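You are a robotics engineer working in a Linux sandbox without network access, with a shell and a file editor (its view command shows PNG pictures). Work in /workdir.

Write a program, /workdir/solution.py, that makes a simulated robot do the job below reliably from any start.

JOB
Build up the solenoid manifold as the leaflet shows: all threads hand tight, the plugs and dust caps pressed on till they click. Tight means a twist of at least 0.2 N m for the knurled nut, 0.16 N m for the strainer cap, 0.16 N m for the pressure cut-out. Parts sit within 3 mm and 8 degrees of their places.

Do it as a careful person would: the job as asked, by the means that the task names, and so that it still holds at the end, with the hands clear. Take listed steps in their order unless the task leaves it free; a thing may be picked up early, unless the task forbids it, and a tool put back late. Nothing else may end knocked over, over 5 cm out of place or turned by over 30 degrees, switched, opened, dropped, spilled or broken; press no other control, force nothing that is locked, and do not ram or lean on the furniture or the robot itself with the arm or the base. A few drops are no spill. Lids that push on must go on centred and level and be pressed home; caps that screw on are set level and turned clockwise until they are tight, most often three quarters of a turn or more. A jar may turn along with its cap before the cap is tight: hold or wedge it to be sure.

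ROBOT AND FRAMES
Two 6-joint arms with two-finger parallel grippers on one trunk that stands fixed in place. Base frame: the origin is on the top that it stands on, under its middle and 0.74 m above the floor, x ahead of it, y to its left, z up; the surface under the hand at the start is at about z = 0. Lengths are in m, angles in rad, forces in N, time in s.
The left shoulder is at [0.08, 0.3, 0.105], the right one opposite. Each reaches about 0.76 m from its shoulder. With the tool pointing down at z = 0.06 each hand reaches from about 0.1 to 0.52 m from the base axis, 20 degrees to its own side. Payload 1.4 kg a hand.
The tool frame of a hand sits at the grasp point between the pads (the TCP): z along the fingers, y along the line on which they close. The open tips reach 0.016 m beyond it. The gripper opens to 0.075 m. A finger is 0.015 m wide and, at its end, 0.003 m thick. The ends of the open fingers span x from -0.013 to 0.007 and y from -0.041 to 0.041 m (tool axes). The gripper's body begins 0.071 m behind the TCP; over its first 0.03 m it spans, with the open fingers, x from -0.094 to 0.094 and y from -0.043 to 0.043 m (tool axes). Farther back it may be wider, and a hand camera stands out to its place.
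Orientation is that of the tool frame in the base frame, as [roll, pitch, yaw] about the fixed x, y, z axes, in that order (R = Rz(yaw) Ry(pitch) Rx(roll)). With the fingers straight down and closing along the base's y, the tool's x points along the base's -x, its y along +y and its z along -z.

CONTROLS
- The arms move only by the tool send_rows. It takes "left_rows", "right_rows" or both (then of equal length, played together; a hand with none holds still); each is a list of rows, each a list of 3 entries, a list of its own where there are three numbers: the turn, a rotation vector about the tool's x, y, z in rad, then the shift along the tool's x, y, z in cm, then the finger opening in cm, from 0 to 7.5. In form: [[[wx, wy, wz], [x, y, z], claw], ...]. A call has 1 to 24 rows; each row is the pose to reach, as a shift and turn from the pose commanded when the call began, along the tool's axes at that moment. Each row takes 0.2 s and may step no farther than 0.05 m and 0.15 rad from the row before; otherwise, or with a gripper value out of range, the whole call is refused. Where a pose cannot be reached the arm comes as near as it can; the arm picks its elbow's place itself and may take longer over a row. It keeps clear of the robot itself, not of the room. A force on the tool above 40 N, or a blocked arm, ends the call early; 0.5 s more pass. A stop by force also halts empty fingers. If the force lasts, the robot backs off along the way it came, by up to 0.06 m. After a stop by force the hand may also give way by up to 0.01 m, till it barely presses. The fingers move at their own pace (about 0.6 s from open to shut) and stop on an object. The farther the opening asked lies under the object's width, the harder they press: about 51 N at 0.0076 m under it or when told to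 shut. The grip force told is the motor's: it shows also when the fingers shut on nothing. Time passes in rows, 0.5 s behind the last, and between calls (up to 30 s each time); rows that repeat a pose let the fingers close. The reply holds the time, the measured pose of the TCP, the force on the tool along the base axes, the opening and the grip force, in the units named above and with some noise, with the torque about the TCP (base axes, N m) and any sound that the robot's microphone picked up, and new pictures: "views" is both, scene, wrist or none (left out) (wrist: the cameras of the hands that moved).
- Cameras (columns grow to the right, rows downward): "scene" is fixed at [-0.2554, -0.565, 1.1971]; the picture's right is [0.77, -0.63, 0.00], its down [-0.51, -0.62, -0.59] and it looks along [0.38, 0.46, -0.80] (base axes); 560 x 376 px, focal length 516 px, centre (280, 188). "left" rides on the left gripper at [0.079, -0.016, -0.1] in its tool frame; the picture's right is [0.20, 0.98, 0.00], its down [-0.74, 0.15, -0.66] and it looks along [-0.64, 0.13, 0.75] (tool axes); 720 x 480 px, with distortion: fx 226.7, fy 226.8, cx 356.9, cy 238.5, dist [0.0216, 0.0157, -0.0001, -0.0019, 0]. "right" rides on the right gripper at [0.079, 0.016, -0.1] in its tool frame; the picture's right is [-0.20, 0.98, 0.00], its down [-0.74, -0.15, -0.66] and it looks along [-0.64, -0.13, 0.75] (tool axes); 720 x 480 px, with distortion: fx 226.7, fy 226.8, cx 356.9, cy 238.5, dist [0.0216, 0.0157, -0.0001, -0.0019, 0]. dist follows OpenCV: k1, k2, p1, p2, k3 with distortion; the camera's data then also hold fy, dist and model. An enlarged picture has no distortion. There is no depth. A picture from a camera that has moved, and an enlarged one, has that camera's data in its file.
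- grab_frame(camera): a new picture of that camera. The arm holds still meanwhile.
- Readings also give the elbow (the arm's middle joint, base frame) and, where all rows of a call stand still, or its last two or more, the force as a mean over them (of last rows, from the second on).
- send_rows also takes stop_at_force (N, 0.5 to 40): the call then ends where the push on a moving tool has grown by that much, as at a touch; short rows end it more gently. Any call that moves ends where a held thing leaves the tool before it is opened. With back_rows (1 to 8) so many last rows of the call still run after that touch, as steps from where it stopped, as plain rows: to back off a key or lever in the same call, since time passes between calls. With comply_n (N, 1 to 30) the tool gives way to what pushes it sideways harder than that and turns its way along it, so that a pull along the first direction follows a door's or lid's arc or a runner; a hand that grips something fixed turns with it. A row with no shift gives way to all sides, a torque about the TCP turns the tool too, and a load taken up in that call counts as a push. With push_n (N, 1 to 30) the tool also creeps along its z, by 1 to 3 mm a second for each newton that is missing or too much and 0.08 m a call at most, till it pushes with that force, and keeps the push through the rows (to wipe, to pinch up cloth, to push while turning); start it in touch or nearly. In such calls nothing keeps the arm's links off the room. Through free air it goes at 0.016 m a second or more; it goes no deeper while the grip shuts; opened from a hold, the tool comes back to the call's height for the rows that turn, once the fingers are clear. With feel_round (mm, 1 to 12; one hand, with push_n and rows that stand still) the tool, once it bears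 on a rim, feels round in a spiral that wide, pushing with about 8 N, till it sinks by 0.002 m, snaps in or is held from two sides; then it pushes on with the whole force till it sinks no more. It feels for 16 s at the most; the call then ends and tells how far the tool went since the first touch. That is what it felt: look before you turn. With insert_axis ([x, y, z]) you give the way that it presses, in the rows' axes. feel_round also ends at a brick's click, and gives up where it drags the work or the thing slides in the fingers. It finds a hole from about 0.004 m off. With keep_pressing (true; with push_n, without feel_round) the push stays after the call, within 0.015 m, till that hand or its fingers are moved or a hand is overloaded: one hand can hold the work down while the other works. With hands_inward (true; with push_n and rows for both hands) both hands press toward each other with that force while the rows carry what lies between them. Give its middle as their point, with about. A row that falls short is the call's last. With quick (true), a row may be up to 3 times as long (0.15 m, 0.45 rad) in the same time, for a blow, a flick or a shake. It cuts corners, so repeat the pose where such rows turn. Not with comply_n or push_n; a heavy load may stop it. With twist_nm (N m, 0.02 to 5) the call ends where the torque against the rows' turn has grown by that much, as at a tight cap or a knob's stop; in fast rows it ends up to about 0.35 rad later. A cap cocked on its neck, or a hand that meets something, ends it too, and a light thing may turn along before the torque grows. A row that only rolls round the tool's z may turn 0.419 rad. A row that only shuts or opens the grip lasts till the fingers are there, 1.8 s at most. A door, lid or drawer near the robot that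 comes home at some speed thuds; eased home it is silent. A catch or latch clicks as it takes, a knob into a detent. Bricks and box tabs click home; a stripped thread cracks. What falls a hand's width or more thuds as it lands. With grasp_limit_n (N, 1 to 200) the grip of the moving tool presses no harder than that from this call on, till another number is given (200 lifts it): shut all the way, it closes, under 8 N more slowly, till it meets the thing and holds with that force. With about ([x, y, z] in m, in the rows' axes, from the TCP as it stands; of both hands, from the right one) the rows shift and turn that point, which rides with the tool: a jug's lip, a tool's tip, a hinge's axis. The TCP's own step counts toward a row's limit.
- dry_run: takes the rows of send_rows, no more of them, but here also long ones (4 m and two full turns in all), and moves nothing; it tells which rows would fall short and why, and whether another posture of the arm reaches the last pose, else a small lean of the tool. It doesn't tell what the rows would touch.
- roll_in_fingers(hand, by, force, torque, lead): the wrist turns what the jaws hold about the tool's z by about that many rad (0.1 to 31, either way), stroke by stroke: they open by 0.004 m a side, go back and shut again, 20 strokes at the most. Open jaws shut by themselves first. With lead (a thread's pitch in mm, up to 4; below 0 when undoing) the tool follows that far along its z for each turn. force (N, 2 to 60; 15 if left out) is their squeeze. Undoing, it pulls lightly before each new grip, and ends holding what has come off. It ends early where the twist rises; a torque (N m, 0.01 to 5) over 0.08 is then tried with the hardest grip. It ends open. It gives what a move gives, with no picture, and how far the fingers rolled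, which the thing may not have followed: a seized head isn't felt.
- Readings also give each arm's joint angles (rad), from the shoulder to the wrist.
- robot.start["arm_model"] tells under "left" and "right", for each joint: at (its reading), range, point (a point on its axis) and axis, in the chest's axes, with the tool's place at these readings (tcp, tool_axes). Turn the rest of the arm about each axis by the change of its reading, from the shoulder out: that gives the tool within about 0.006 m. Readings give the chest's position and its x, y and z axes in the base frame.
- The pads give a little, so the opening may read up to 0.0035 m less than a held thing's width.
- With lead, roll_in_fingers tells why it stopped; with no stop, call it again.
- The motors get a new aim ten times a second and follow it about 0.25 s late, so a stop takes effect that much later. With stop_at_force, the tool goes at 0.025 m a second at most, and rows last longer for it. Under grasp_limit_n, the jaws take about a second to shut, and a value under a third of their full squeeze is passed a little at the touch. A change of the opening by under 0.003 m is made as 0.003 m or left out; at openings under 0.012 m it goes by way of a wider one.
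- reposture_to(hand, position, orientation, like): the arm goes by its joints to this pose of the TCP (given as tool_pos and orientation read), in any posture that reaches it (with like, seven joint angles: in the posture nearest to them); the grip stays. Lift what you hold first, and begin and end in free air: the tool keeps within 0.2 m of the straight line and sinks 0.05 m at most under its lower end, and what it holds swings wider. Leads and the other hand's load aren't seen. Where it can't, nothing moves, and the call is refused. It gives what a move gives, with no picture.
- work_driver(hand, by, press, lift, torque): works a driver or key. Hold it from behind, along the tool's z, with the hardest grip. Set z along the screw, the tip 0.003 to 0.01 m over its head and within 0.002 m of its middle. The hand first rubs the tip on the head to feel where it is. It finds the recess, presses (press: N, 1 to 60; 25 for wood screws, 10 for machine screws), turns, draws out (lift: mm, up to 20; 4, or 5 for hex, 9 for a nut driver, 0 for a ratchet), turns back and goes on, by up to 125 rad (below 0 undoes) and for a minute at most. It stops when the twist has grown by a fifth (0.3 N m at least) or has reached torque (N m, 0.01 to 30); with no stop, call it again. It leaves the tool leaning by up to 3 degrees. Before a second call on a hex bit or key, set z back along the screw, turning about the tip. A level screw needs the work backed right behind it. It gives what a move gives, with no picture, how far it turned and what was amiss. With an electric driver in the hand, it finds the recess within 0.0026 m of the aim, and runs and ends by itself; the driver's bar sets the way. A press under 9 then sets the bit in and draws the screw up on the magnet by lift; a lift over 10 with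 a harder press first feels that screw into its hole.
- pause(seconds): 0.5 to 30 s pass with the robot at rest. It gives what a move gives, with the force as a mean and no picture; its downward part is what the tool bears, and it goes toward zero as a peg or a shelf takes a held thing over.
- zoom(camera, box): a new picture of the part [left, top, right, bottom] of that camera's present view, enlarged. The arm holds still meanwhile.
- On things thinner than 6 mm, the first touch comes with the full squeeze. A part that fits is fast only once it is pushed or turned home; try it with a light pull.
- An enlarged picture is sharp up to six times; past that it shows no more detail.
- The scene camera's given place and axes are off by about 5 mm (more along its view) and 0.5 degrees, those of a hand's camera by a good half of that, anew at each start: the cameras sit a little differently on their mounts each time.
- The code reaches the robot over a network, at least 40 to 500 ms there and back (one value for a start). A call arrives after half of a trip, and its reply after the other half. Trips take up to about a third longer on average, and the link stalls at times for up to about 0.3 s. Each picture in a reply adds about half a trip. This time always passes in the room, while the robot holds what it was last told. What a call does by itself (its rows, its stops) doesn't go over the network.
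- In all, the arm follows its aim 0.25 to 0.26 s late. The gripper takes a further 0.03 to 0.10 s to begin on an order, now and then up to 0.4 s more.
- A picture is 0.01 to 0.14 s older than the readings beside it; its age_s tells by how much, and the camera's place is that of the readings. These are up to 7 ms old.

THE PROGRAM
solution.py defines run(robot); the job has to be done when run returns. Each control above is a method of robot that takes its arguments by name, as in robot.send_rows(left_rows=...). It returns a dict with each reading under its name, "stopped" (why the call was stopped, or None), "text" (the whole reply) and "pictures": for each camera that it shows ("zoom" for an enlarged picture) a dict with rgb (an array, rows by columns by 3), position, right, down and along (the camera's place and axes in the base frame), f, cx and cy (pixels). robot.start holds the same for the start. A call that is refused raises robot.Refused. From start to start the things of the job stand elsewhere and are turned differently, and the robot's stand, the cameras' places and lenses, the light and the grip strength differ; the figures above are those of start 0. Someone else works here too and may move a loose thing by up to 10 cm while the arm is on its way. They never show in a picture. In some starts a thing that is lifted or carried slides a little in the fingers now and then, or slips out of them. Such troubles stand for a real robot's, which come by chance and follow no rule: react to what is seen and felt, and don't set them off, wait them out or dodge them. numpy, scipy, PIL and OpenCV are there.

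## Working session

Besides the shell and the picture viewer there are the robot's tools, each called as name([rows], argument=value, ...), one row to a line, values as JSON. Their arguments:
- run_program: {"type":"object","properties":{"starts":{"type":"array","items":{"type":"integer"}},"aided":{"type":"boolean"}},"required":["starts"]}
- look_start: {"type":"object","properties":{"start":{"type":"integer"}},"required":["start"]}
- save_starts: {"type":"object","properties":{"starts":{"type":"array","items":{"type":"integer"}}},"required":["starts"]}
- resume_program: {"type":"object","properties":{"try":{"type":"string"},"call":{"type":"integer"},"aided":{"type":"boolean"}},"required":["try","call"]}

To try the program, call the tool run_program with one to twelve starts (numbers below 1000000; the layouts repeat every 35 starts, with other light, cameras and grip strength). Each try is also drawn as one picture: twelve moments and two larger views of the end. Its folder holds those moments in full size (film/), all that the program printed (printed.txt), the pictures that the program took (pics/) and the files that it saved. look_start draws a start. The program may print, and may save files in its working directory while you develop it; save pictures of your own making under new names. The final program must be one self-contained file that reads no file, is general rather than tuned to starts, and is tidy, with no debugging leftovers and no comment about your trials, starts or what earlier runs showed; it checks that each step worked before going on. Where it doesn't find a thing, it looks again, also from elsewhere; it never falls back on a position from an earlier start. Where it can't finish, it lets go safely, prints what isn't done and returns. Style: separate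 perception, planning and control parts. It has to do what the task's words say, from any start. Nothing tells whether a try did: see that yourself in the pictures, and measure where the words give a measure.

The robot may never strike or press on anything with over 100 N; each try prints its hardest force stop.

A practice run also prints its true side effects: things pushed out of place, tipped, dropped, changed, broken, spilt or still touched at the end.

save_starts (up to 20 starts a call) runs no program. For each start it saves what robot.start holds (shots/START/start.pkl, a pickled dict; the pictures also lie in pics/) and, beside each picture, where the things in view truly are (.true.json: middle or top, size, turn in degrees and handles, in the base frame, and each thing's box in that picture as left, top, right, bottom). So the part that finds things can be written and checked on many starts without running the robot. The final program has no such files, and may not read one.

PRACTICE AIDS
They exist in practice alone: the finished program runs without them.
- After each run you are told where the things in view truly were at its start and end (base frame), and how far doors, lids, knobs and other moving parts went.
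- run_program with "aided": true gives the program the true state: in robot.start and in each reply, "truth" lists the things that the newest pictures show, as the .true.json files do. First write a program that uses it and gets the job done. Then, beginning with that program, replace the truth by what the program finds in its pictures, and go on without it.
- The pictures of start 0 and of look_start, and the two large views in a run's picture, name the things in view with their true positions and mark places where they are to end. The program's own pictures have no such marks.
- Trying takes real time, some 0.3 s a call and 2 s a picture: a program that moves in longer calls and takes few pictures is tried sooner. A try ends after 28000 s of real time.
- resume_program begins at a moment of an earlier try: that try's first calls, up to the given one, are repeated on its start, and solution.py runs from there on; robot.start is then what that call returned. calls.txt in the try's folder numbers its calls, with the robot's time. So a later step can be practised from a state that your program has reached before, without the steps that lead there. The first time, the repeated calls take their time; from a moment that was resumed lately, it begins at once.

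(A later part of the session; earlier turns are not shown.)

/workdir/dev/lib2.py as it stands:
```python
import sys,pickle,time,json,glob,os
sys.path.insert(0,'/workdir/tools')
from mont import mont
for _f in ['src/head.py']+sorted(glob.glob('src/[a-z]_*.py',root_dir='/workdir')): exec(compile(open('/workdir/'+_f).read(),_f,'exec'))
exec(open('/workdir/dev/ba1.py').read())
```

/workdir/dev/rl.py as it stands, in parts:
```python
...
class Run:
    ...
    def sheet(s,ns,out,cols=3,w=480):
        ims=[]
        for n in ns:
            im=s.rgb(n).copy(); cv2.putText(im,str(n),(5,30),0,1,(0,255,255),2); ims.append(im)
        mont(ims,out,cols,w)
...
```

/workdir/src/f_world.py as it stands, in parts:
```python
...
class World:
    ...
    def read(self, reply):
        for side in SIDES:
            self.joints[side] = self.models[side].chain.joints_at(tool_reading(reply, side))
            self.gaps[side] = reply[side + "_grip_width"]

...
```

```bash
cd /workdir && cat src/g_finder.py; cat dev/logging_layer.py dev/subset.py dev/rl.py; ls runs | tail -8; ls runs/026_start8; nproc
```

```text
# =====================================================================================================================
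# Perception: finding the parts
# =====================================================================================================================

CELL = 3 * MM
GRID = np.stack(np.meshgrid(np.arange(-0.15, 0.8, CELL), np.arange(-0.9, 0.9, CELL), indexing="ij"), -1)
GRID = np.dstack([GRID, np.full(GRID.shape[:2], 12 * MM)])

# The merit is the area (square mm) whose colour a part explains, and the quality the share of its edges that is seen.
Sighting = collections.namedtuple("Sighting", "view kind frame flat merit quality fitted", defaults=[0, None])


class Finder:
    """Tells which part lies where, and keeps track of how much of the bench has been looked at."""

    def __init__(self, eyes):
        self.eyes, self.world = eyes, eyes.world
        self.unseen, self.disproved = np.ones(GRID.shape[:2], bool), []

    def restart(self):
        self.unseen[:] = True

    def spots(self, centre):
        """The middles of the stretches of bench that no picture has shown, large ones near a centre first."""
        world, points = self.world, GRID.reshape(-1, 3) + 8 * MM * Z
        local = apply(inv(world.frame(world.manifold)), points)
        free = clearances([*world.hulls(), *world.fixtures(), *world.standing()], points, np.zeros(len(points)), 0.01)
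        likely = (free > 4 * MM) & (np.abs(local[:, :2] - (0, -0.03)) < (0.65, 0.35)).all(1)
        likely = np.float32(likely * np.exp(-np.linalg.norm(points - centre, axis=1) / 0.2)).reshape(GRID.shape[:2])
        while (wide := cv2.erode(likely * self.unseen, np.ones((5, 5)))).any():
            spot = GRID.reshape(-1, 3)[(cv2.GaussianBlur(wide, (0, 0), 0.04 / CELL) * (wide > 0)).argmax()]
            yield spot
            self.unseen &= np.linalg.norm(GRID - spot, axis=-1) > 0.04

    def floors(self, points):
        """The height of what lies under each point: the bench, the manifold's plate or the holder."""
        local = apply(inv(self.world.frame(self.world.manifold)), points)
        return np.max([(solid.middle[2] + solid.half[2]) * (np.abs(local - solid.middle) < solid.half)[:, :2].all(1)
                       for solid in (MANIFOLD.solids[0], HOLDER.solids[0])], axis=0)

    def hovering(self, kind, frame):
        """How far a part in a pose would be over what lies under it."""
        corners = apply(frame, kind.hull.corners)
        return (corners[:, 2] - self.floors(0.85 * corners + 0.15 * corners.mean(0))).min()

    def crowded(self, points, without, within):
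        """Whether any of the points is that near to something which a part could lean or lie on."""
        bodies = [*self.world.hulls(without=without), *self.world.fixtures()]
        return clearances(bodies, points, np.zeros(len(points)), within).min() < within

    def blots(self, view):
        """Places in a view whose colour nothing known explains, each with the colours that are found there."""
        pixels = view.project(GRID)
        distance = np.linalg.norm(GRID - view.eye, axis=-1)
        inside = view.inside(pixels) & ((GRID - view.eye) @ view.camera[:3, 2] > 0.03)
        behind, depth = np.full(inside.shape, ANY), np.zeros(inside.shape)
        depth[inside], behind[inside], _ = cast([*self.world.bodies(), *view.robot], view.eye, view.rays(pixels[inside]))
        suits = np.zeros((ANY + 1, *inside.shape), np.float32)
        suits[:, inside] = view.suits(slice(None), pixels[inside])
        known = np.max([suits[c] * cv2.dilate(np.uint8(behind == c), np.ones((3, 3))) for c in np.unique(behind)], axis=0)
        clear = inside & (depth > distance - 0.01) & (view.f / distance > 450)
        self.unseen &= ~cv2.erode(np.uint8(clear), np.ones((5, 5))).astype(bool)
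        colours = sorted({kind.colour for kind in KINDS})
        maps = np.array([cv2.GaussianBlur(suits[c] * (1 - known), (0, 0), 6 * MM / CELL) for c in colours])
        strength = maps.max(0)
        peaks = (strength == cv2.dilate(strength, np.ones((9, 9)))) & (strength > 0.15) & (depth > distance - 0.06)
        peaks = sorted(map(tuple, np.argwhere(peaks)), key=lambda peak: -strength[peak])[:20]
        return [(GRID[peak], [c for c, level in zip(colours, maps) if level[peak] > 0.4 * strength[peak]])
                for peak in peaks]

    def guesses(self, view, place, kind, rests, levels, others, reach):
        """Sightings by colour alone, for ways of resting on levels near a place; the best first."""
        sightings = []
        for rest, level in itertools.product(rests, levels):
            centre = view.on_plane(view.project(place), level + apply(rest, kind.hull.middle)[2])[0]
            found = match(view, kind.shape, resting_frames(kind, (*centre[:2], level), [rest]), others, reach)[0]
            merit = found.gain * found.quality * (found.quality > 0.5 and found.shown > 0.45)
            sightings.append(Sighting(view, kind, found.frame, rests is kind.rests, merit))
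        return sorted(sightings, key=lambda found: -found.merit)

    def judged(self, guess, without, perched):
        """A guess fitted to the edges, with less credit for a pose that is unusual or that the part could not keep."""
        view, kind, frame = guess[:3]
        spread = (resting_spread(frame, kind, 4 * MM, flat=guess.flat) + model_error(view, frame, kind.shape)
                  + spread_of(1.5 * MM, 0.5 * DEG))
        centre = pose(apply(frame, kind.hull.middle))
        starts = [centre @ pose(turn=swing * DEG * Z) @ inv(centre) @ frame for swing in (0, -5, 5)]
        found = best_fit(view, Body(kind.shape, frame), self.world.bodies(without), spread, 12, 0.65, starts, 2)
        if guess.flat:
            swing = rotvec(found.frame @ inv(frame))[2]
            frame = pose(found.frame[:3, 3] * (1, 1, 0) + frame[2, 3] * Z, rot(swing * Z) @ frame[:3, :3])
        else:
            sight = unit(apply(found.frame, kind.hull.middle) - view.eye)
            frame = shifted(found.frame, -sight / sight[2] * (not perched) * self.hovering(kind, found.frame))
        usual = guess.flat and abs(frame[2, 2] - kind.rests[0][2, 2]) < 0.1 and abs(frame[2, 1]) < 0.1
        borne = perched or abs(self.hovering(kind, frame)) < 2 * MM
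        core = apply(frame, 0.6 * kind.hull.corners + 0.4 * kind.hull.middle)
        doubts = (0.06 + 40 / guess.merit) * (not usual) + 0.15 * (not borne) + 0.3 * self.crowded(core, without, 0.1 * MM)
        return guess._replace(frame=frame, quality=(found.quality - doubts) * (found.count > 30), fitted=found.frame)

    def identify(self, view, place, kinds, reach, without=None, perched=False):
        """The part that best explains the picture near a place; a perched one may lie on top of something."""
        others, levels = self.world.bodies(without), set(self.floors(place + 0.02 * np.array([X, Y, -X, -Y, 0 * Z])))
        levels |= {0.025, 0.04, 0.055} if perched and self.crowded(place[None], without, 0.03) else set()

        def best_of(guesses):
            return max((self.judged(guess, without, perched) for guess in guesses[:8] if guess.merit > 0.5 * guesses[0].merit),
                       key=lambda found: found.quality)

        guesses = max((self.guesses(view, place, kind, kind.rests, levels, others, max(reach, 0.8 * kind.shape.radius))
                       for kind in kinds), key=lambda guesses: guesses[0].merit)
        if guesses[0].merit < 60:
            return guesses[0]
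        best = best_of(guesses)
        if best.quality < 0.55:
            corners = apply(best.frame, best.kind.hull.corners)
            guesses = self.guesses(view, corners.mean(0), best.kind, best.kind.leanings, [corners[:, 2].min()], others, reach)
            if guesses[0].merit > best.merit * 0.8:
                best = max(best, best_of(guesses), key=lambda found: found.quality)
        return best

    def register(self, part, sighting):
        """Takes a sighting as a part's pose."""
        self.world.put(part, "bench", sighting.frame, resting_spread(sighting.frame, part.kind, flat=sighting.flat))
        if not self.eyes.measure_thing(sighting.view, part, 0.35, starts=[sighting.fitted]):
            part.parent = None
        return part.parent is not None

    def taken(self, place):
        return clearances(self.world.hulls(), place[None], np.zeros(1), 0.01)[0] < 5 * MM

    def detect(self, views, perched=False):
        """Looks for the missing parts in views that their cameras still have; the best explanations go first."""
        wanted, places, sightings = {part.kind.colour for part in self.world.missing()}, [], []
        for view in views:
            for place, colours in self.blots(view):
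                passed = places + (self.disproved if view.name == "scene" else [])
                if (wanted.intersection(colours) and not self.taken(place)
                        and all(np.linalg.norm((place - other)[:2]) > 0.015 for other in passed)):
                    places.append(place)
                    near = view if view.scale(place) > 1500 else self.eyes.take(view.name, place, 0.2)
                    kinds = [kind for kind in KINDS if kind.colour in colours]
                    sightings.append(self.identify(near, place, kinds, 0.018, perched=perched))
        for found in sorted(sightings, key=lambda found: -found.merit * found.quality):
            part = next((part for part in self.world.missing() if part.kind is found.kind), None)
            middle = apply(found.frame, found.kind.hull.middle)
            if found.merit > 70 and not self.taken(middle):
                if not (part and found.quality > (0.45 if perched else 0.55) and self.register(part, found)):
                    self.unseen |= np.linalg.norm((GRID - middle)[..., :2], axis=-1) < 0.03

    def confirm(self, view, part):
        """Finds a loose part afresh near where it is thought to be; one that is not there counts as missing."""
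        middle, reach = self.world.middle(part), np.clip(self.eyes.doubt(view, part), 0.012, 0.03)
        perched = self.hovering(part.kind, self.world.frame(part)) > 0.01
        found = self.identify(view, middle, [part.kind], reach, part, perched)
        self.world.lose(part)
        if found.quality > 0.33 and self.register(part, found):
            return True
        self.disproved.append(middle)
        return False

    def absent(self, view, part):
        """Whether a view plainly shows that a part is not where it is thought to be."""
        self.eyes.refresh(view)
        return presence(view, Body(part.shape, self.world.frame(part)), self.world.bodies(part)) < -0.2

    def check(self, view, part, **options):
        """Measures a part where it is thought to be and tells whether that worked; an absent one counts as missing."""
        if self.eyes.measure_thing(view, part, 0.45, **options):
            return True
        if self.absent(view, part):
            self.world.lose(part)
        return False

    def confirm_mounted(self, view, part):
        """Measures a part on its seat, or higher up where it may have stuck."""
        world, step = self.world, part.step
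        self.eyes.measure_thing(view, world.manifold)
        if self.eyes.measure_thing(view, part, 0.45, retries=6):
            return True
        world.mount(part, step, 30 * MM)
        starts = [world.seat(step, height) for height in np.arange(step.seat, step.mouth + 5, 6)]
        if self.eyes.measure_thing(view, part, 0.55, starts=starts):
            return True
        world.mount(part, step, 4 * MM)
        return False

    def confirm_held(self, view, part):
        """Measures how a part sits in the hand, also if it has slid there."""
        if self.eyes.measure_thing(view, part, 0.55):
            return True
        frame = self.world.belief.values[part]
        self.world.put(part, part.parent, frame, grip_spread(frame, 4 * MM, 8 * DEG))
        return self.eyes.measure_thing(view, part, 0.3, retries=8)

# ---- development logging ----
import pickle, time, traceback, builtins, os
np.set_printoptions(precision=4, suppress=True, linewidth=200)
_LOG = open("log.txt", "w", buffering=1)
_REC, _FITS, _SNAPS, _SIGHTS = [], [], [], []
def say(*a): _LOG.write(" ".join(str(x) for x in a) + "\n")
def print(*a, **k): say("##", *a); builtins.print(*a, **k)
def mmdeg(d): return " ".join("%.1f" % a for a in np.r_[d[:3] / MM, d[3:] / DEG])
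def name_of(shape):
    return next((k.name for k in KINDS if k.shape is shape), "manifold" if shape is MANIFOLD else "leaflet" if shape is LEAFLET else "fingers")
class Spy:
    def __init__(s, robot): s.r, s.start, s.n, s.clock, s.truth = robot, robot.start, 0, 0, []
    def __getattr__(s, name):
        f = getattr(s.r, name)
        if name == "Refused": return f
        def call(**kw):
            r = f(**kw); s.n += 1; s.clock = r.get("clock", s.clock)
            _REC.append((name, kw, {k: v for k, v in r.items() if k != "pictures"},
                         {c: {k: v for k, v in p.items() if k != "rgb"} for c, p in (r.get("pictures") or {}).items()}))
            if r.get("truth"): s.truth = r["truth"].get("things", []) if isinstance(r["truth"], dict) else r["truth"]
            side = "left" if "left_rows" in kw or kw.get("hand") == "left" else "right"
            if name not in ("zoom", "grab_frame", "dry_run"):
                extra = [l for l in r["text"].split("\n") if l.strip() and not l.lstrip().startswith(("left_", "right_", "clock", "chest", "left joints", "right joints", "stopped"))]
                say("[%d %.0fs]" % (s.n, s.clock), name[:4], side[0], len(kw.get(side + "_rows", [])), {k: v for k, v in kw.items() if "rows" not in k} or "",
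                    "gap %.1f" % (r[side + "_grip_width"] * 1000), "g", r[side + "_finger_force"], "F", r[side + "_contact_force"], "T", r[side + "_torque"], (r["stopped"] or "")[:90], " / ".join(extra)[:300])
            else: say("[%d]" % s.n, name, kw.get("camera"))
            return r
        return call
def snapshot(world):
    return dict(joints=dict(world.joints), gaps=dict(world.gaps), values={k: v.copy() for k, v in world.belief.values.items() if not isinstance(k, Thing)},
        things=[(name_of(t.shape), t.parent, world.frame(t)) for t in (world.manifold, world.leaflet, *world.parts) if t.parent])
def _note(self, view, shape, best, step, surprise):
    say("    fit", view.name, name_of(shape), "q%.2f n%d s%.1f |" % (best.quality, best.count, surprise), mmdeg(step))
    _FITS.append(dict(call=view.call, camera=view.camera, wood=view.wood, shape=name_of(shape), frame=best.frame, quality=best.quality, count=best.count, surprise=surprise, name=view.name, step=step,
        information=best.information, **{**snapshot(self.world), "all_joints": dict(self.world.joints), "joints": view.joints}))
Eyes.note = _note
def _wrap(cls, name, before=None, after=None):
    f = getattr(cls, name)
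    def g(self, *a, **k):
        if before: before(self, *a, **k)
        t = time.process_time(); r = f(self, *a, **k)
        if after: after(self, r, time.process_time() - t, *a, **k)
        return r
    setattr(cls, name, g)
def _adopted(self, view, t, *a, **k):
    view.call = self.robot.n; _SNAPS.append(dict(call=view.call, name=view.name, camera=view.camera, wood=view.wood, **snapshot(self.world)))
_wrap(Eyes, "adopt", after=_adopted)
def _identified(self, f, t, view, place, *a, **k):
    say("    cand", view.call, (place[:2] * 1000).round(), f.kind.name, "up", f.frame[2, :3].round() + 0, "m%.0f q%.2f %s cpu %.1f" % (f.merit, f.quality, "" if f.flat else "LEAN", t))
    _SIGHTS.append(dict(call=view.call, place=place, kind=f.kind.name, frame=f.frame, merit=f.merit, quality=f.quality, flat=f.flat))
_wrap(Finder, "identify", after=_identified)
_presence = presence
def presence(view, body, others):
    p = _presence(view, body, others); say("    presence", name_of(body.shape), "%.2f" % p); return p
_wrap(Arm, "glide", after=lambda self, r, t, tool, *a, **k: say("    miss", mmdeg(difference(self.tool, tool))))
_wrap(Arm, "travel", after=lambda self, r, t, goal, *a, **k: say("    arrive", ((self.joints - goal) * 1000).round(), "cpu %.1f" % t))
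def _hold(h): return "%s(%.3f %.3f) t%d o%.0f c%.1f" % (h.side[0], *h.tool[:2, 3], np.arccos(-h.tool[2, 2].clip(-1, 1)) / DEG * np.sign(h.tool[2, 0]), (h.opening - h.grasp.width) * 500, h.cost) + (" s%.1f" % h.stroke if h.stroke else "")
_wrap(Router, "plan", after=lambda self, H, t, *a, **k: say("  plan", self.kind.name, "cpu %.1f" % t, " | ".join(map(_hold, H))))
for _c, _n in [(Scout, "inspect"), (Scout, "looks_seated")] + [(Handler, n) for n in ("grasp", "carry", "set_down", "fit_on", "clear", "make_room")]:
    _wrap(_c, _n, before=lambda self, *a, _n=_n, **k: (lambda part: say("==", _n, part.kind.name, part.parent and (self.world.middle(part) * 1000).round(1), "%.0fs" % self.eyes.robot.clock))(next(x for x in a if isinstance(x, Thing))))
_wrap(Scout, "search", before=lambda self, *a, **k: say("== search", k, [p.kind.name for p in self.world.missing()]), after=lambda self, r, t, *a, **k: say("== searched; missing", [p.kind.name for p in self.world.missing()]))
def truth_near(robot, point):
    T = [t for t in robot.truth if "centre" in t and np.linalg.norm((np.array(t["centre"]) - point)[:2]) < 0.025 and t["centre"][2] > 0.03]
    return " ; ".join("%s %s y%s t%s %s" % (t["name"], t["centre"], t["yaw"], t["tilt"], t["foot_top_z"]) for t in T[-9:])
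def _at(self, tag):
    f = inv(self.world.seat(self.step, 0)) @ self.arm.tool @ self.in_hand
    say("    AT", tag, (f[:3, 3] / MM).round(1), "tilt", (f[:2, 2] / DEG).round(1), "turn %.2f" % self.turn)
for _n in ("hover", "lower", "stir", "press", "stroke", "regrip", "poke"):
    _wrap(Seating, _n, before=(lambda self, *a, **k: _at(self, "caught")) if _n == "stir" else None, after=None if _n == "poke" else lambda self, r, t, *a, _n=_n, **k: _at(self, "%s %s" % (_n, "" if r is None else r)))
def _seated(self, r, t, side, part):
    f = self.world.belief.values[part]
    say("  SEATED", part.kind.name, r, (f[:3, 3] / MM).round(1), (rotvec(f) / DEG).round(1), "sd %.1f" % (np.sqrt(self.world.belief.spread(self.world.belief.pose(part))[2, 2]) / MM), "TRUTH", truth_near(self.robot, self.world.middle(part)))
_wrap(Scout, "looks_seated", after=_seated)
_wrap(Job, "do", before=lambda self, step: say("#### step", STEPS.index(step) + 1, step.kind.name, "%.0fs" % self.scout.robot.clock), after=lambda self, r, t, step: (say("#### done", step.kind.name, r, "cpu %.0f" % t), dump(self)))
_wrap(Trouble, "__init__", before=lambda self, *a: say("!! TROUBLE", str(a[0])[:100], "<", " < ".join(f.name for f in traceback.extract_stack()[::-1] if f.name not in ("g", "<lambda>"))[:110]))
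def dump(job):
    pickle.dump(dict(start=job.scout.robot.start, calls=_REC, fits=_FITS, snaps=_SNAPS, sights=_SIGHTS, end=snapshot(job.world)), open("rec.pkl", "wb"))
def run(robot):
    job = Job(Spy(robot))
    try:
        try: job.build()
        except Trouble as trouble: print(f"Gave up: {trouble}.")
        finally: job.finish()
    except Exception: print(traceback.format_exc()[-700:])
    print("end %.0fs cpu %.0f" % (job.scout.robot.clock, time.process_time())); dump(job)
def _subset(self):
    self.scout.prepare()
    for k in (5, 8, 11, 14):
        self.do(STEPS[k])
Job.build = _subset

def _finish(self):
    self.handler.empty_hands()
Job.finish = _finish
exec(open('/workdir/dev/lib2.py').read())
from PIL import Image
class Run:
    def __init__(s,d):
        s.d=d=glob.glob('/workdir/runs/'+d+'*')[0] if not os.path.isdir(d) else d
        s.rec=pickle.load(open(d+'/rec.pkl','rb')); s.calls=s.rec['calls']; s.fits=s.rec['fits']
        z=sorted(glob.glob(d+'/pics/*_zoom.png'),key=lambda f:int(os.path.basename(f).split('_')[0])); n=[i+1 for i,c in enumerate(s.calls) if c[0]=='zoom']
        s.files=dict(zip(n,z)); assert not z or len(n)<=len(z),(len(n),len(z))
    def rgb(s,n): return np.array(Image.open(s.files[n]).convert('RGB'))
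    def pic(s,n): return dict(s.calls[n-1][3]['zoom'],rgb=s.rgb(n))
    def view(s,f):
        v=View(s.pic(f['call'])); v.camera=f['camera']; v.wood=f['wood']; return v
    def sheet(s,ns,out,cols=3,w=480):
        ims=[]
        for n in ns:
            im=s.rgb(n).copy(); cv2.putText(im,str(n),(5,30),0,1,(0,255,255),2); ims.append(im)
        mont(ims,out,cols,w)
SHAPES={k.name:k.shape for k in KINDS}; SHAPES.update(manifold=MANIFOLD,leaflet=LEAFLET)
024_start7
024_start8
024_start9
025_start7
026_start0
026_start13
026_start2
026_start8
calls.txt
film
film.png
log.txt
pics
printed.txt
rec.pkl
solution.py
2
```

```bash
cd /workdir && for s in 0 2 8 13; do echo "--- $s"; grep -n -E "####|TROUBLE|== (fit_on|clear|make_room)|SEATED" runs/026_start$s/log.txt | cut -c1-170 | head -30; done
```

```text
--- 0
132:#### step 6 seal ring 45s
172:== fit_on seal ring [338.6 237.8 118.6] 107s
202:  SEATED seal ring True [-71.9  -0.1  49.2] [-0.5 -0.   0. ] sd 1.2 TRUTH seal ring [0.338, 0.239, 0.052] y130.0 t0 [0.048, 0.056]
203:#### done seal ring True cpu 5
204:#### step 9 blue coil 125s
242:== fit_on blue coil [319.1 240.7 134.4] 147s
282:  SEATED blue coil True [-72.1  -0.   56.3] [ 0.5 -0.1 -0.1] sd 1.2 TRUTH seal ring [0.338, 0.239, 0.052] y130.0 t0 [0.048, 0.056] ; valve coil [0.321, 0.241, 0.076] 
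283:#### done blue coil True cpu 5
284:#### step 12 knurled nut 172s
337:== fit_on knurled nut [337.9 239.7 132.8] 203s
585:!! TROUBLE stopped in row 3 (left hand): the torque grew by the amount asked; the commanded pose is now the mea < send < follow < stroke < screw < fit_on < do < _subs
593:!! TROUBLE the knurled nut is no longer between the fingers < regrip < screw < fit_on < do < _subset < run < <module> < _run_code < _run_module_as_main
623:== fit_on knurled nut [336.9 239.7 105.8] 547s
629:!! TROUBLE stopped in row 7 (left hand): the torque grew by the amount asked; the commanded pose is now the mea < send < follow < stroke < screw < fit_on < do < _subs
644:  SEATED knurled nut True [-71.8  -0.5  97.3] [ 1.2  0.5 -0. ] sd 0.9 TRUTH seal ring [0.338, 0.239, 0.052] y130.0 t0 [0.048, 0.056] ; valve coil [0.321, 0.241, 0.076
645:#### done knurled nut True cpu 7
646:#### step 15 coil plug 562s
743:!! TROUBLE the coil plug is not where it was < inspect < bring < do < _subset < run < <module> < _run_code < _run_module_as_main
876:!! TROUBLE the coil plug is not where it was < inspect < bring < do < _subset < run < <module> < _run_code < _run_module_as_main
1058:== fit_on coil plug [294.2 246.  113.8] 995s
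1117:  SEATED coil plug True [-72.4 -39.   69.1] [-0.1  0.  -0.6] sd 1.0 TRUTH coil plug [0.293, 0.244, 0.086] y-97.0 t2 [0.067, 0.105]
1118:#### done coil plug True cpu 172
--- 2
130:#### step 6 seal ring 61s
183:== fit_on seal ring [368.8 294.2 119.2] 100s
225:!! TROUBLE the seal ring catches on its seat < lower < fit_on < do < _subset < run < <module> < _run_code < _run_module_as_main
260:== fit_on seal ring [366.6 292.8 118.6] 146s
322:  SEATED seal ring True [-71.9   0.   48.9] [-0.5  0.1  0. ] sd 1.7 TRUTH seal ring [0.369, 0.294, 0.052] y-93.0 t0 [0.048, 0.056]
323:#### done seal ring True cpu 11
324:#### step 9 blue coil 196s
362:== fit_on blue coil [349.8 292.8 132. ] 221s
404:  SEATED blue coil True [-72.1  -0.1  55.3] [ 0.3 -0.3 -0.2] sd 1.1 TRUTH valve coil [0.353, 0.295, 0.076] y-95.0 t0 [0.056, 0.096] ; seal ring [0.369, 0.294, 0.052] 
405:#### done blue coil True cpu 5
406:#### step 12 knurled nut 245s
444:== fit_on knurled nut [368.2 291.2 131.8] 268s
558:!! TROUBLE stopped in row 20 (left hand): the torque grew by the amount asked; the commanded pose is now the me < send < follow < stroke < screw < fit_on < do < _subs
573:  SEATED knurled nut True [-71.7  -0.5  97.5] [ 1.1  0.7 -0. ] sd 1.0 TRUTH valve coil [0.353, 0.295, 0.076] y-95.0 t0 [0.056, 0.096] ; seal ring [0.369, 0.294, 0.052
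574:#### done knurled nut True cpu 7
575:#### step 15 coil plug 473s
721:== fit_on coil plug [321.8 296.1 114.1] 592s
775:  SEATED coil plug True [-71.7 -38.8  70.9] [-0.7  1.5 -1.2] sd 1.0 TRUTH coil plug [0.325, 0.297, 0.088] y-95.0 t7 [0.068, 0.109]
793:== fit_on coil plug [322.3 296.   89. ] 636s
830:  SEATED coil plug True [-72.2 -39.1  69.9] [-0.2  0.1 -0.7] sd 1.0 TRUTH coil plug [0.325, 0.298, 0.087] y-95.0 t4 [0.068, 0.106]
831:#### done coil plug True cpu 28
--- 8
220:#### step 6 seal ring 135s
262:== fit_on seal ring [333.   11.2 120.2] 172s
294:!! TROUBLE the seal ring catches on its seat < lower < fit_on < do < _subset < run < <module> < _run_code < _run_module_as_main
308:== fit_on seal ring [335.6  10.7 121.8] 200s
348:  SEATED seal ring True [-71.9   0.2  48.8] [ 0.2 -0.   0. ] sd 1.2 TRUTH seal ring [0.336, 0.014, 0.052] y19.0 t0 [0.048, 0.056]
349:#### done seal ring True cpu 6
350:#### step 9 blue coil 223s
389:== fit_on blue coil [315.5   9.7 132.7] 246s
435:  SEATED blue coil True [-71.9   0.   55.6] [0.3 0.2 0.4] sd 1.0 TRUTH valve coil [0.32, 0.013, 0.076] y-87.0 t0 [0.056, 0.096] ; seal ring [0.336, 0.014, 0.052] y19.
436:#### done blue coil True cpu 4
437:#### step 12 knurled nut 273s
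481:== fit_on knurled nut [331.7  11.3 132.2] 296s
519:!! TROUBLE the knurled nut catches on its seat < lower < fit_on < do < _subset < run < <module> < _run_code < _run_module_as_main
533:== fit_on knurled nut [334.3  11.8 131.8] 328s
689:!! TROUBLE stopped in row 20 (left hand): the torque grew by the amount asked; the commanded pose is now the me < send < follow < stroke < screw < fit_on < do < _subs
706:  SEATED knurled nut True [-71.9  -0.3  95.9] [1.4 0.3 0. ] sd 0.7 TRUTH valve coil [0.32, 0.013, 0.076] y-87.0 t0 [0.056, 0.096] ; seal ring [0.336, 0.014, 0.052] y1
707:#### done knurled nut True cpu 7
708:#### step 15 coil plug 569s
717:!! TROUBLE the coil plug is not where it was < inspect < bring < do < _subset < run < <module> < _run_code < _run_module_as_main
917:== fit_on coil plug [287.3   8.4 111.9] 740s
971:  SEATED coil plug True [-71.6 -38.7  71.1] [-1.1 -0.4  0.1] sd 1.0 TRUTH coil plug [0.292, 0.012, 0.088] y-87.0 t6 [0.068, 0.108]
995:== fit_on coil plug [289.7   9.4  87.9] 791s
1036:  SEATED coil plug True [-71.6 -38.9  70.7] [-0.9 -0.4  0.1] sd 0.9 TRUTH coil plug [0.292, 0.012, 0.088] y-87.0 t6 [0.068, 0.108]
1056:== fit_on coil plug [289.4   9.7  87.7] 834s
1093:  SEATED coil plug True [-71.7 -39.   70.1] [-0.6 -0.8  0.2] sd 0.9 TRUTH coil plug [0.292, 0.012, 0.088] y-86.0 t6 [0.067, 0.108]
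1094:#### done coil plug False cpu 71
--- 13
207:#### step 6 seal ring 161s
208:== clear coil plug [399.  332.8  15.4] 161s
303:== fit_on seal ring [435.5 303.6 122.4] 245s
344:!! TROUBLE the seal ring catches on its seat < lower < fit_on < do < _subset < run < <module> < _run_code < _run_module_as_main
368:== fit_on seal ring [434.2 304.9 118.9] 294s
409:!! TROUBLE the seal ring catches on its seat < lower < fit_on < do < _subset < run < <module> < _run_code < _run_module_as_main
412:== clear seal ring [434.3 304.9 116. ] 330s
416:!! TROUBLE no hand can get at the seal ring and bring it to its place < next_hold < bring < clear < empty_hands < do < _subset < run < <module> < _run_code < _run_mod
420:!! TROUBLE no hand can get at the seal ring and bring it to its place < next_hold < bring < clear < empty_hands < do < _subset < run < <module> < _run_code < _run_mod
424:!! TROUBLE no hand can get at the seal ring and bring it to its place < next_hold < bring < clear < empty_hands < do < _subset < run < <module> < _run_code < _run_mod
428:!! TROUBLE no hand can get at the seal ring and bring it to its place < next_hold < bring < clear < empty_hands < do < _subset < run < <module> < _run_code < _run_mod
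432:!! TROUBLE no hand can get at the seal ring and bring it to its place < next_hold < bring < clear < empty_hands < do < _subset < run < <module> < _run_code < _run_mod
436:!! TROUBLE no hand can get at the seal ring and bring it to its place < next_hold < bring < clear < empty_hands < do < _subset < run < <module> < _run_code < _run_mod
447:== fit_on seal ring [433.9 306.8 120.5] 346s
488:!! TROUBLE the seal ring catches on its seat < lower < fit_on < do < _subset < run < <module> < _run_code < _run_module_as_main
502:== fit_on seal ring [434.3 306.7 119.7] 386s
535:!! TROUBLE the seal ring catches on its seat < lower < fit_on < do < _subset < run < <module> < _run_code < _run_module_as_main
538:== clear seal ring [434.3 306.3 115. ] 416s
542:!! TROUBLE no hand can get at the seal ring and bring it to its place < next_hold < bring < clear < empty_hands < do < _subset < run < <module> < _run_code < _run_mod
546:!! TROUBLE no hand can get at the seal ring and bring it to its place < next_hold < bring < clear < empty_hands < do < _subset < run < <module> < _run_code < _run_mod
550:!! TROUBLE no hand can get at the seal ring and bring it to its place < next_hold < bring < clear < empty_hands < do < _subset < run < <module> < _run_code < _run_mod
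554:!! TROUBLE no hand can get at the seal ring and bring it to its place < next_hold < bring < clear < empty_hands < do < _subset < run < <module> < _run_code < _run_mod
558:!! TROUBLE no hand can get at the seal ring and bring it to its place < next_hold < bring < clear < empty_hands < do < _subset < run < <module> < _run_code < _run_mod
562:!! TROUBLE no hand can get at the seal ring and bring it to its place < next_hold < bring < clear < empty_hands < do < _subset < run < <module> < _run_code < _run_mod
574:== fit_on seal ring [433.9 307.2 120.1] 433s
609:!! TROUBLE the seal ring catches on its seat < lower < fit_on < do < _subset < run < <module> < _run_code < _run_module_as_main
623:== fit_on seal ring [433.7 306.  118. ] 468s
656:!! TROUBLE the seal ring catches on its seat < lower < fit_on < do < _subset < run < <module> < _run_code < _run_module_as_main
659:== clear seal ring [433.7 306.4 116.8] 499s
663:!! TROUBLE no hand can get at the seal ring and bring it to its place < next_hold < bring < clear < empty_hands < do < _subset < run < <module> < _run_code < _run_mod
```

```bash
cd /workdir && sed -n 262,345p runs/026_start13/log.txt | cut -c1-190
```

```text
    fit left coil plug q0.59 n363 s0.2 | 1.1 -0.8 0.2 0.2 -0.1 0.4
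  plan seal ring cpu 0.4 l(0.326 0.374) t-7 o9 c1.2 | l(0.433 0.307) t-7 o4 c1.1
== grasp seal ring [327.7 373.9   4. ] 220s
[122 224s] send l 3 {'grasp_limit_n': 50} gap 40.8 g 0.1 F [-5.3, -1.0, -2.6] T [-0.01, 0.0, 0.01]  
    arrive [-5. -6.  3. -0. -5. -8.] cpu 0.0
[123] zoom left
    fit left seal ring q0.77 n219 s0.2 | 0.2 0.2 -0.2 -0.0 0.1 0.2
[124 226s] send l 6  gap 40.8 g 0.0 F [0.5, -0.6, 0.1] T [0.02, 0.04, 0.03]  
    miss 0.5 0.1 2.4 -0.2 -0.4 -0.3
[125] zoom left
    fit left seal ring q0.79 n212 s0.2 | 0.5 -0.0 -0.4 0.1 -0.0 0.0
[126 228s] send l 3  gap 40.8 g 0.0 F [-1.1, 0.5, 0.9] T [0.01, 0.03, 0.03]  
    miss -0.5 0.1 -0.6 -0.2 0.1 0.2
[127 230s] send l 4  gap 40.8 g 0.1 F [0.5, 0.1, 0.5] T [-0.06, 0.03, -0.02]  
    miss 0.8 -0.1 0.4 0.1 0.1 -0.0
[128 232s] send l 4  gap 40.8 g 0.0 F [0.5, 0.2, 0.3] T [-0.03, 0.03, -0.01]  
    miss 0.1 0.1 -0.1 0.1 0.1 0.1
[129 234s] send l 1 {'grasp_limit_n': 5} gap 20.4 g 6.0 F [-0.8, 0.2, -0.2] T [-0.02, 0.02, -0.03]  
[130 236s] send l 6  gap 20.4 g 5.5 F [0.3, 0.8, -1.0] T [-0.01, 0.0, -0.02]  
    miss -1.4 -0.1 -4.4 -0.1 0.5 0.1
[131 237s] send l 1 {'grasp_limit_n': 5} gap 20.4 g 5.9 F [0.2, 0.3, -1.0] T [-0.02, -0.06, 0.0]  
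  plan seal ring cpu 0.1 l(0.432 0.307) t-7 o4 c1.1
== carry seal ring [326.2 373.9  44.5] 237s
[132 240s] send l 8  gap 20.4 g 6.1 F [-6.1, -0.3, -2.8] T [-0.04, -0.03, 0.09]  
    arrive [-1. -7.  6. -5.  5.  3.] cpu 0.1
[133] zoom left
    fit left manifold q0.72 n1613 s0.3 | -0.8 0.3 -0.8 -0.0 0.2 0.0
[134] zoom left
    fit left manifold q0.60 n1119 s0.4 | -0.2 0.1 -0.1 -0.0 0.1 0.0
    fit left seal ring q0.51 n118 s2.0 | 1.4 -0.7 -1.8 -0.6 -0.3 0.0
    fit left seal ring q0.63 n127 s2.3 | 3.8 -2.2 -4.6 -1.7 -3.0 -0.1
[135 243s] send l 1 {'grasp_limit_n': 5} gap 20.4 g 5.3 F [-2.8, 0.2, -1.2] T [0.01, 0.01, -0.01]  
  plan seal ring cpu 0.1 l(0.429 0.308) t-4 o4 c0.9
== carry seal ring [437.7 304.9 117.1] 243s
[136 245s] send l 5  gap 20.4 g 6.0 F [-0.5, 0.4, 0.9] T [-0.03, -0.01, -0.01]  
    arrive [ 2. -6. -6.  2. -3. -1.] cpu 0.0
[137] zoom left
    fit left manifold q0.72 n1517 s4.2 | -0.1 1.3 -0.2 0.2 0.0 0.1
[138] zoom left
    fit left manifold q0.64 n1090 s4.4 | -0.3 0.6 0.2 -0.0 0.1 0.1
    fit left seal ring q0.63 n120 s1.0 | 0.8 -0.2 -1.2 -0.1 0.1 -0.0
== fit_on seal ring [435.5 303.6 122.4] 245s
[139 248s] send l 4  gap 20.4 g 5.4 F [0.8, -0.9, 0.3] T [0.0, 0.0, 0.0]  
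    miss -0.0 -2.2 0.1 -0.3 -0.1 -0.2
[140 250s] send l 3  gap 20.4 g 5.8 F [-2.3, 0.5, -1.9] T [-0.06, -0.02, -0.01]  
    miss -0.5 0.3 0.5 -0.1 0.1 0.1
    AT hover  [  0.   -0.6 112. ] tilt [-0.1  0. ] turn -0.00
[141] zoom left
    fit left manifold q0.61 n1071 s3.2 | 0.1 0.5 0.2 -0.0 0.0 0.1
    fit left seal ring q0.56 n132 s0.2 | 0.2 -0.0 -0.4 -0.0 -0.1 0.1
[142 252s] send l 4  gap 20.4 g 5.9 F [1.9, -0.7, 1.1] T [-0.01, 0.03, 0.02]  
    miss 0.9 0.8 1.0 0.3 -0.2 -0.0
[143 254s] send l 3  gap 20.4 g 5.5 F [-0.5, 0.4, -0.3] T [0.02, -0.01, 0.03]  
    miss -0.0 0.6 -0.4 0.1 0.0 -0.0
[144 255s] send l 3  gap 20.4 g 5.6 F [0.3, -0.4, 0.5] T [0.02, 0.0, 0.0]  
    miss -0.0 0.6 -0.4 0.1 0.0 -0.0
[145 257s] send l 3  gap 20.4 g 5.3 F [-0.5, -0.1, -0.5] T [0.02, -0.02, 0.0]  
    miss -0.1 0.2 -0.4 0.1 0.0 -0.1
    AT hover  [ -0.1  -0.2 108.1] tilt [0.1 0.1] turn 0.00
[146 259s] send l 8  gap 20.4 g 5.7 F [2.9, 0.8, 4.5] T [0.04, 0.03, -0.02]  
    miss -0.4 -0.2 5.2 0.2 0.2 -0.1
    AT lower  [  0.4  -0.4 101.1] tilt [0.1 0.2] turn 0.00
[147] zoom left
    fit left manifold q0.54 n1024 s4.4 | 0.2 -0.9 -0.1 -0.1 -0.0 -0.0
    fit left seal ring q0.58 n126 s0.8 | 0.1 -0.1 0.0 -0.4 -0.5 0.0
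[148 263s] send l 7  gap 23.2 g 7.5 F [-2.3, 0.0, 2.9] T [0.03, 0.03, 0.0]  
    miss -0.7 -0.6 9.6 -0.1 -0.5 0.2
    AT caught [ 0.8 -0.1 94.2] tilt [ 0.2 -0.4] turn -0.00
[149 266s] send l 10  gap 23.2 g 7.4 F [-1.3, -0.8, 0.7] T [0.03, 0.05, 0.0]  
    AT stir  [ 0.4 -0.4 94.4] tilt [-0.  -0.2] turn -0.00
[150 268s] send l 5  gap 23.2 g 6.6 F [3.0, -0.2, 4.7] T [0.06, -0.02, 0.01]  
    miss -0.2 0.0 8.9 -0.1 -0.6 0.1
    AT caught [-0.  -0.  93.5] tilt [ 0.2 -0.6] turn -0.00
[151 272s] send l 17  gap 23.2 g 6.3 F [-2.5, 0.2, -0.7] T [0.05, 0.04, 0.01]  
    AT stir  [ 0.1  0.1 93.6] tilt [ 0.  -0.3] turn -0.00
[152 274s] send l 5  gap 23.2 g 7.2 F [1.6, -0.7, 3.8] T [0.07, 0.05, -0.02]  
    miss 0.5 -0.1 8.5 -0.1 -0.6 0.2
    AT caught [-0.3  0.6 93.1] tilt [ 0.2 -0.6] turn -0.00
[153 279s] send l 23  gap 22.8 g 6.8 F [-2.6, -0.2, -1.9] T [0.0, 0.03, -0.03]  
    AT stir  [ 0.2  1.4 92.1] tilt [ 0.  -0.7] turn -0.00
[154 281s] send l 5  gap 22.8 g 6.5 F [1.7, 0.7, 4.1] T [-0.05, 0.03, 0.02]  
    miss 1.7 -0.7 6.5 -0.3 -0.6 0.2
!! TROUBLE the seal ring catches on its seat < lower < fit_on < do < _subset < run < <module> < _run_code < _run_module_as_main
[155 283s] send l 5  gap 22.8 g 6.2 F [-1.1, -0.2, -0.9] T [0.0, -0.01, -0.04]  
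```

```bash
cd /workdir && sed -n 150,202p runs/026_start0/log.txt | grep -E "send|AT" | cut -c1-150; echo; sed -n 260,322p runs/026_start2/log.txt | grep -E "send|AT" | cut -c1-150; cat > /tmp/a.py <<'E'
exec(open('/workdir/dev/rl.py').read())
r=Run('026_start13'); r.sheet([125,134,141,147],'/workdir/pics/a.png',2,640)
E
python3 /tmp/a.py
```

```text
[64 94s] send l 3  gap 41.0 g 0.1 F [-0.1, -0.6, 1.0] T [0.07, 0.01, -0.01]  
[65 96s] send l 4  gap 41.0 g 0.1 F [-0.5, 0.0, 1.4] T [0.03, 0.08, -0.01]  
[66 97s] send l 4  gap 41.0 g 0.1 F [0.0, 1.4, 0.6] T [0.0, 0.02, -0.01]  
[67 99s] send l 3  gap 41.0 g 0.1 F [-0.2, -0.1, 0.1] T [-0.03, 0.04, -0.03]  
[68 101s] send l 1 {'grasp_limit_n': 5} gap 21.1 g 4.4 F [0.1, -0.9, 1.1] T [-0.06, 0.0, 0.02]  
[69 103s] send l 6  gap 21.1 g 4.4 F [-0.4, 0.2, -1.3] T [-0.02, -0.03, -0.03]  
[70 104s] send l 1 {'grasp_limit_n': 5} gap 21.1 g 4.1 F [0.2, 0.9, -1.5] T [0.0, -0.04, -0.02]  
[71 107s] send l 10  gap 21.1 g 4.0 F [-2.6, -0.2, -1.5] T [0.04, -0.02, -0.01]  
[74 109s] send l 4  gap 21.1 g 3.6 F [-1.4, -0.3, -0.3] T [-0.01, -0.04, 0.01]  
    AT hover  [  0.7  -0.1 111.8] tilt [ 0.1 -0.6] turn 0.00
[76 111s] send l 3  gap 21.1 g 3.8 F [-1.8, 0.8, 0.0] T [0.03, -0.02, 0.02]  
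    AT hover  [  0.4  -0.2 107.9] tilt [0.  0.5] turn 0.00
[77 114s] send l 8  gap 23.0 g 8.7 F [2.3, -1.5, 1.0] T [0.0, -0.03, 0.05]  
    AT lower  [-0.4 -0.7 96.2] tilt [-0.   0.3] turn -0.00
[79 118s] send l 9  gap 23.0 g 8.9 F [1.2, -0.7, 0.4] T [0.0, 0.04, -0.03]  
[80 120s] send l 7  gap 23.0 g 9.0 F [1.0, 0.0, 1.8] T [0.01, 0.06, 0.02]  
[81 122s] send l 7  gap 23.0 g 8.6 F [0.2, -0.4, 1.5] T [-0.01, 0.02, 0.05]  
    AT lower  [-0.4  0.1 61.1] tilt [-0.  -0.1] turn -0.00
[82 123s] send l 1  gap 31.0 g 0.0 F [0.4, -0.6, 0.3] T [0.03, 0.04, 0.02]  
[83 125s] send l 9  gap 31.0 g 0.1 F [-1.1, 0.3, -0.6] T [0.0, -0.01, -0.02]  
  SEATED seal ring True [-71.9  -0.1  49.2] [-0.5 -0.   0. ] sd 1.2 TRUTH seal ring [0.338, 0.239, 0.052] y130.0 t0 [0.048, 0.056]

[108 148s] send l 4  gap 23.4 g 6.9 F [1.4, -0.6, 1.3] T [-0.02, 0.02, 0.0]  
    AT hover  [ -0.2   0.  111.5] tilt [0.3 0.4] turn 0.00
[110 150s] send l 4  gap 23.4 g 7.9 F [1.2, 0.7, 1.2] T [0.03, 0.09, 0.03]  
[111 152s] send l 3  gap 23.4 g 7.5 F [0.4, -1.2, 0.5] T [0.02, 0.01, 0.02]  
    AT hover  [  0.2  -0.4 107.9] tilt [-0.1  0.1] turn -0.00
[112 154s] send l 7  gap 23.4 g 7.3 F [0.2, -0.5, 0.9] T [0.0, 0.05, 0.02]  
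    AT lower  [-0.3  0.7 99.8] tilt [ 0.2 -0.3] turn -0.00
[114 156s] send l 8  gap 23.2 g 7.2 F [-0.2, 0.1, 1.2] T [-0.06, 0.07, 0.02]  
    AT caught [ 0.4  1.3 89.2] tilt [-0.  -0.9] turn -0.00
[115 159s] send l 9  gap 23.2 g 7.1 F [-1.1, -0.7, -0.8] T [-0.03, -0.06, 0.02]  
    AT stir  [ 0.3  1.4 89.3] tilt [-0.1 -0.8] turn 0.00
[116 160s] send l 3  gap 23.2 g 7.7 F [-0.7, 0.3, 2.5] T [0.01, 0.01, -0.01]  
    AT caught [ 0.6  1.4 89.2] tilt [-0.1 -0.8] turn 0.00
[117 164s] send l 16  gap 23.2 g 8.2 F [0.7, 0.8, 0.9] T [-0.01, -0.02, 0.01]  
    AT stir  [ 0.7  1.4 89.3] tilt [-0.2 -0.8] turn -0.00
[118 165s] send l 3  gap 23.2 g 7.1 F [-1.2, 0.7, 2.2] T [0.0, -0.05, 0.01]  
    AT caught [ 0.8  1.3 89.2] tilt [-0.2 -0.8] turn 0.00
[119 170s] send l 22  gap 23.2 g 7.0 F [-1.4, -1.1, -1.0] T [0.04, 0.05, 0.03]  
    AT stir  [ 1.   1.4 88.7] tilt [-0.4 -1. ] turn -0.00
[120 171s] send l 3  gap 23.2 g 6.8 F [-2.2, -0.2, 1.5] T [-0.02, -0.03, 0.02]  
[121 173s] send l 8  gap 22.8 g 4.9 F [-1.8, 0.9, 5.2] T [-0.09, 0.02, -0.01]  
    AT caught [ 1.8  1.1 84. ] tilt [-0.9 -1.5] turn -0.00
[122 176s] send l 11  gap 22.8 g 5.1 F [-2.1, 0.8, 0.5] T [-0.04, -0.07, -0.06]  
    AT stir  [ 1.9  1.1 84.4] tilt [-1.  -1.3] turn 0.00
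[123 178s] send l 6  gap 22.8 g 5.1 F [-0.6, 1.9, 5.1] T [-0.09, 0.1, -0.02]  
    AT caught [ 2.1  1.4 83.2] tilt [-0.9 -1.5] turn 0.00
[124 182s] send l 17  gap 22.8 g 4.8 F [-0.7, 0.3, 0.1] T [-0.04, -0.07, -0.03]  
    AT stir  [ 1.9  1.4 83.5] tilt [-0.8 -1. ] turn 0.00
[125 184s] send l 6  gap 22.8 g 4.9 F [-0.4, -1.0, 2.9] T [-0.01, 0.08, 0.02]  
    AT caught [ 2.   1.5 77.6] tilt [-0.9 -1.2] turn 0.00
[126 189s] send l 22  gap 22.8 g 4.9 F [-1.5, -0.6, -0.8] T [0.01, -0.08, -0.03]  
    AT stir  [ 1.3  1.7 75.2] tilt [-0.4 -1. ] turn -0.00
[127 190s] send l 4  gap 22.8 g 4.7 F [-0.1, -0.9, 0.0] T [-0.05, 0.02, 0.01]  
[128 192s] send l 8  gap 22.8 g 4.7 F [-0.1, -0.3, 0.9] T [-0.03, 0.02, -0.01]  
    AT lower  [ 0.7  1.6 62.1] tilt [-0.4 -1.1] turn -0.00
[129 194s] send l 1  gap 30.8 g 0.1 F [-0.2, -0.7, 0.6] T [-0.07, -0.01, 0.02]  
[130 196s] send l 9  gap 30.8 g 0.1 F [-0.6, -0.2, -1.7] T [0.05, -0.03, 0.01]  
  SEATED seal ring True [-71.9   0.   48.9] [-0.5  0.1  0. ] sd 1.7 TRUTH seal ring [0.369, 0.294, 0.052] y-93.0 t0 [0.048, 0.056]
```

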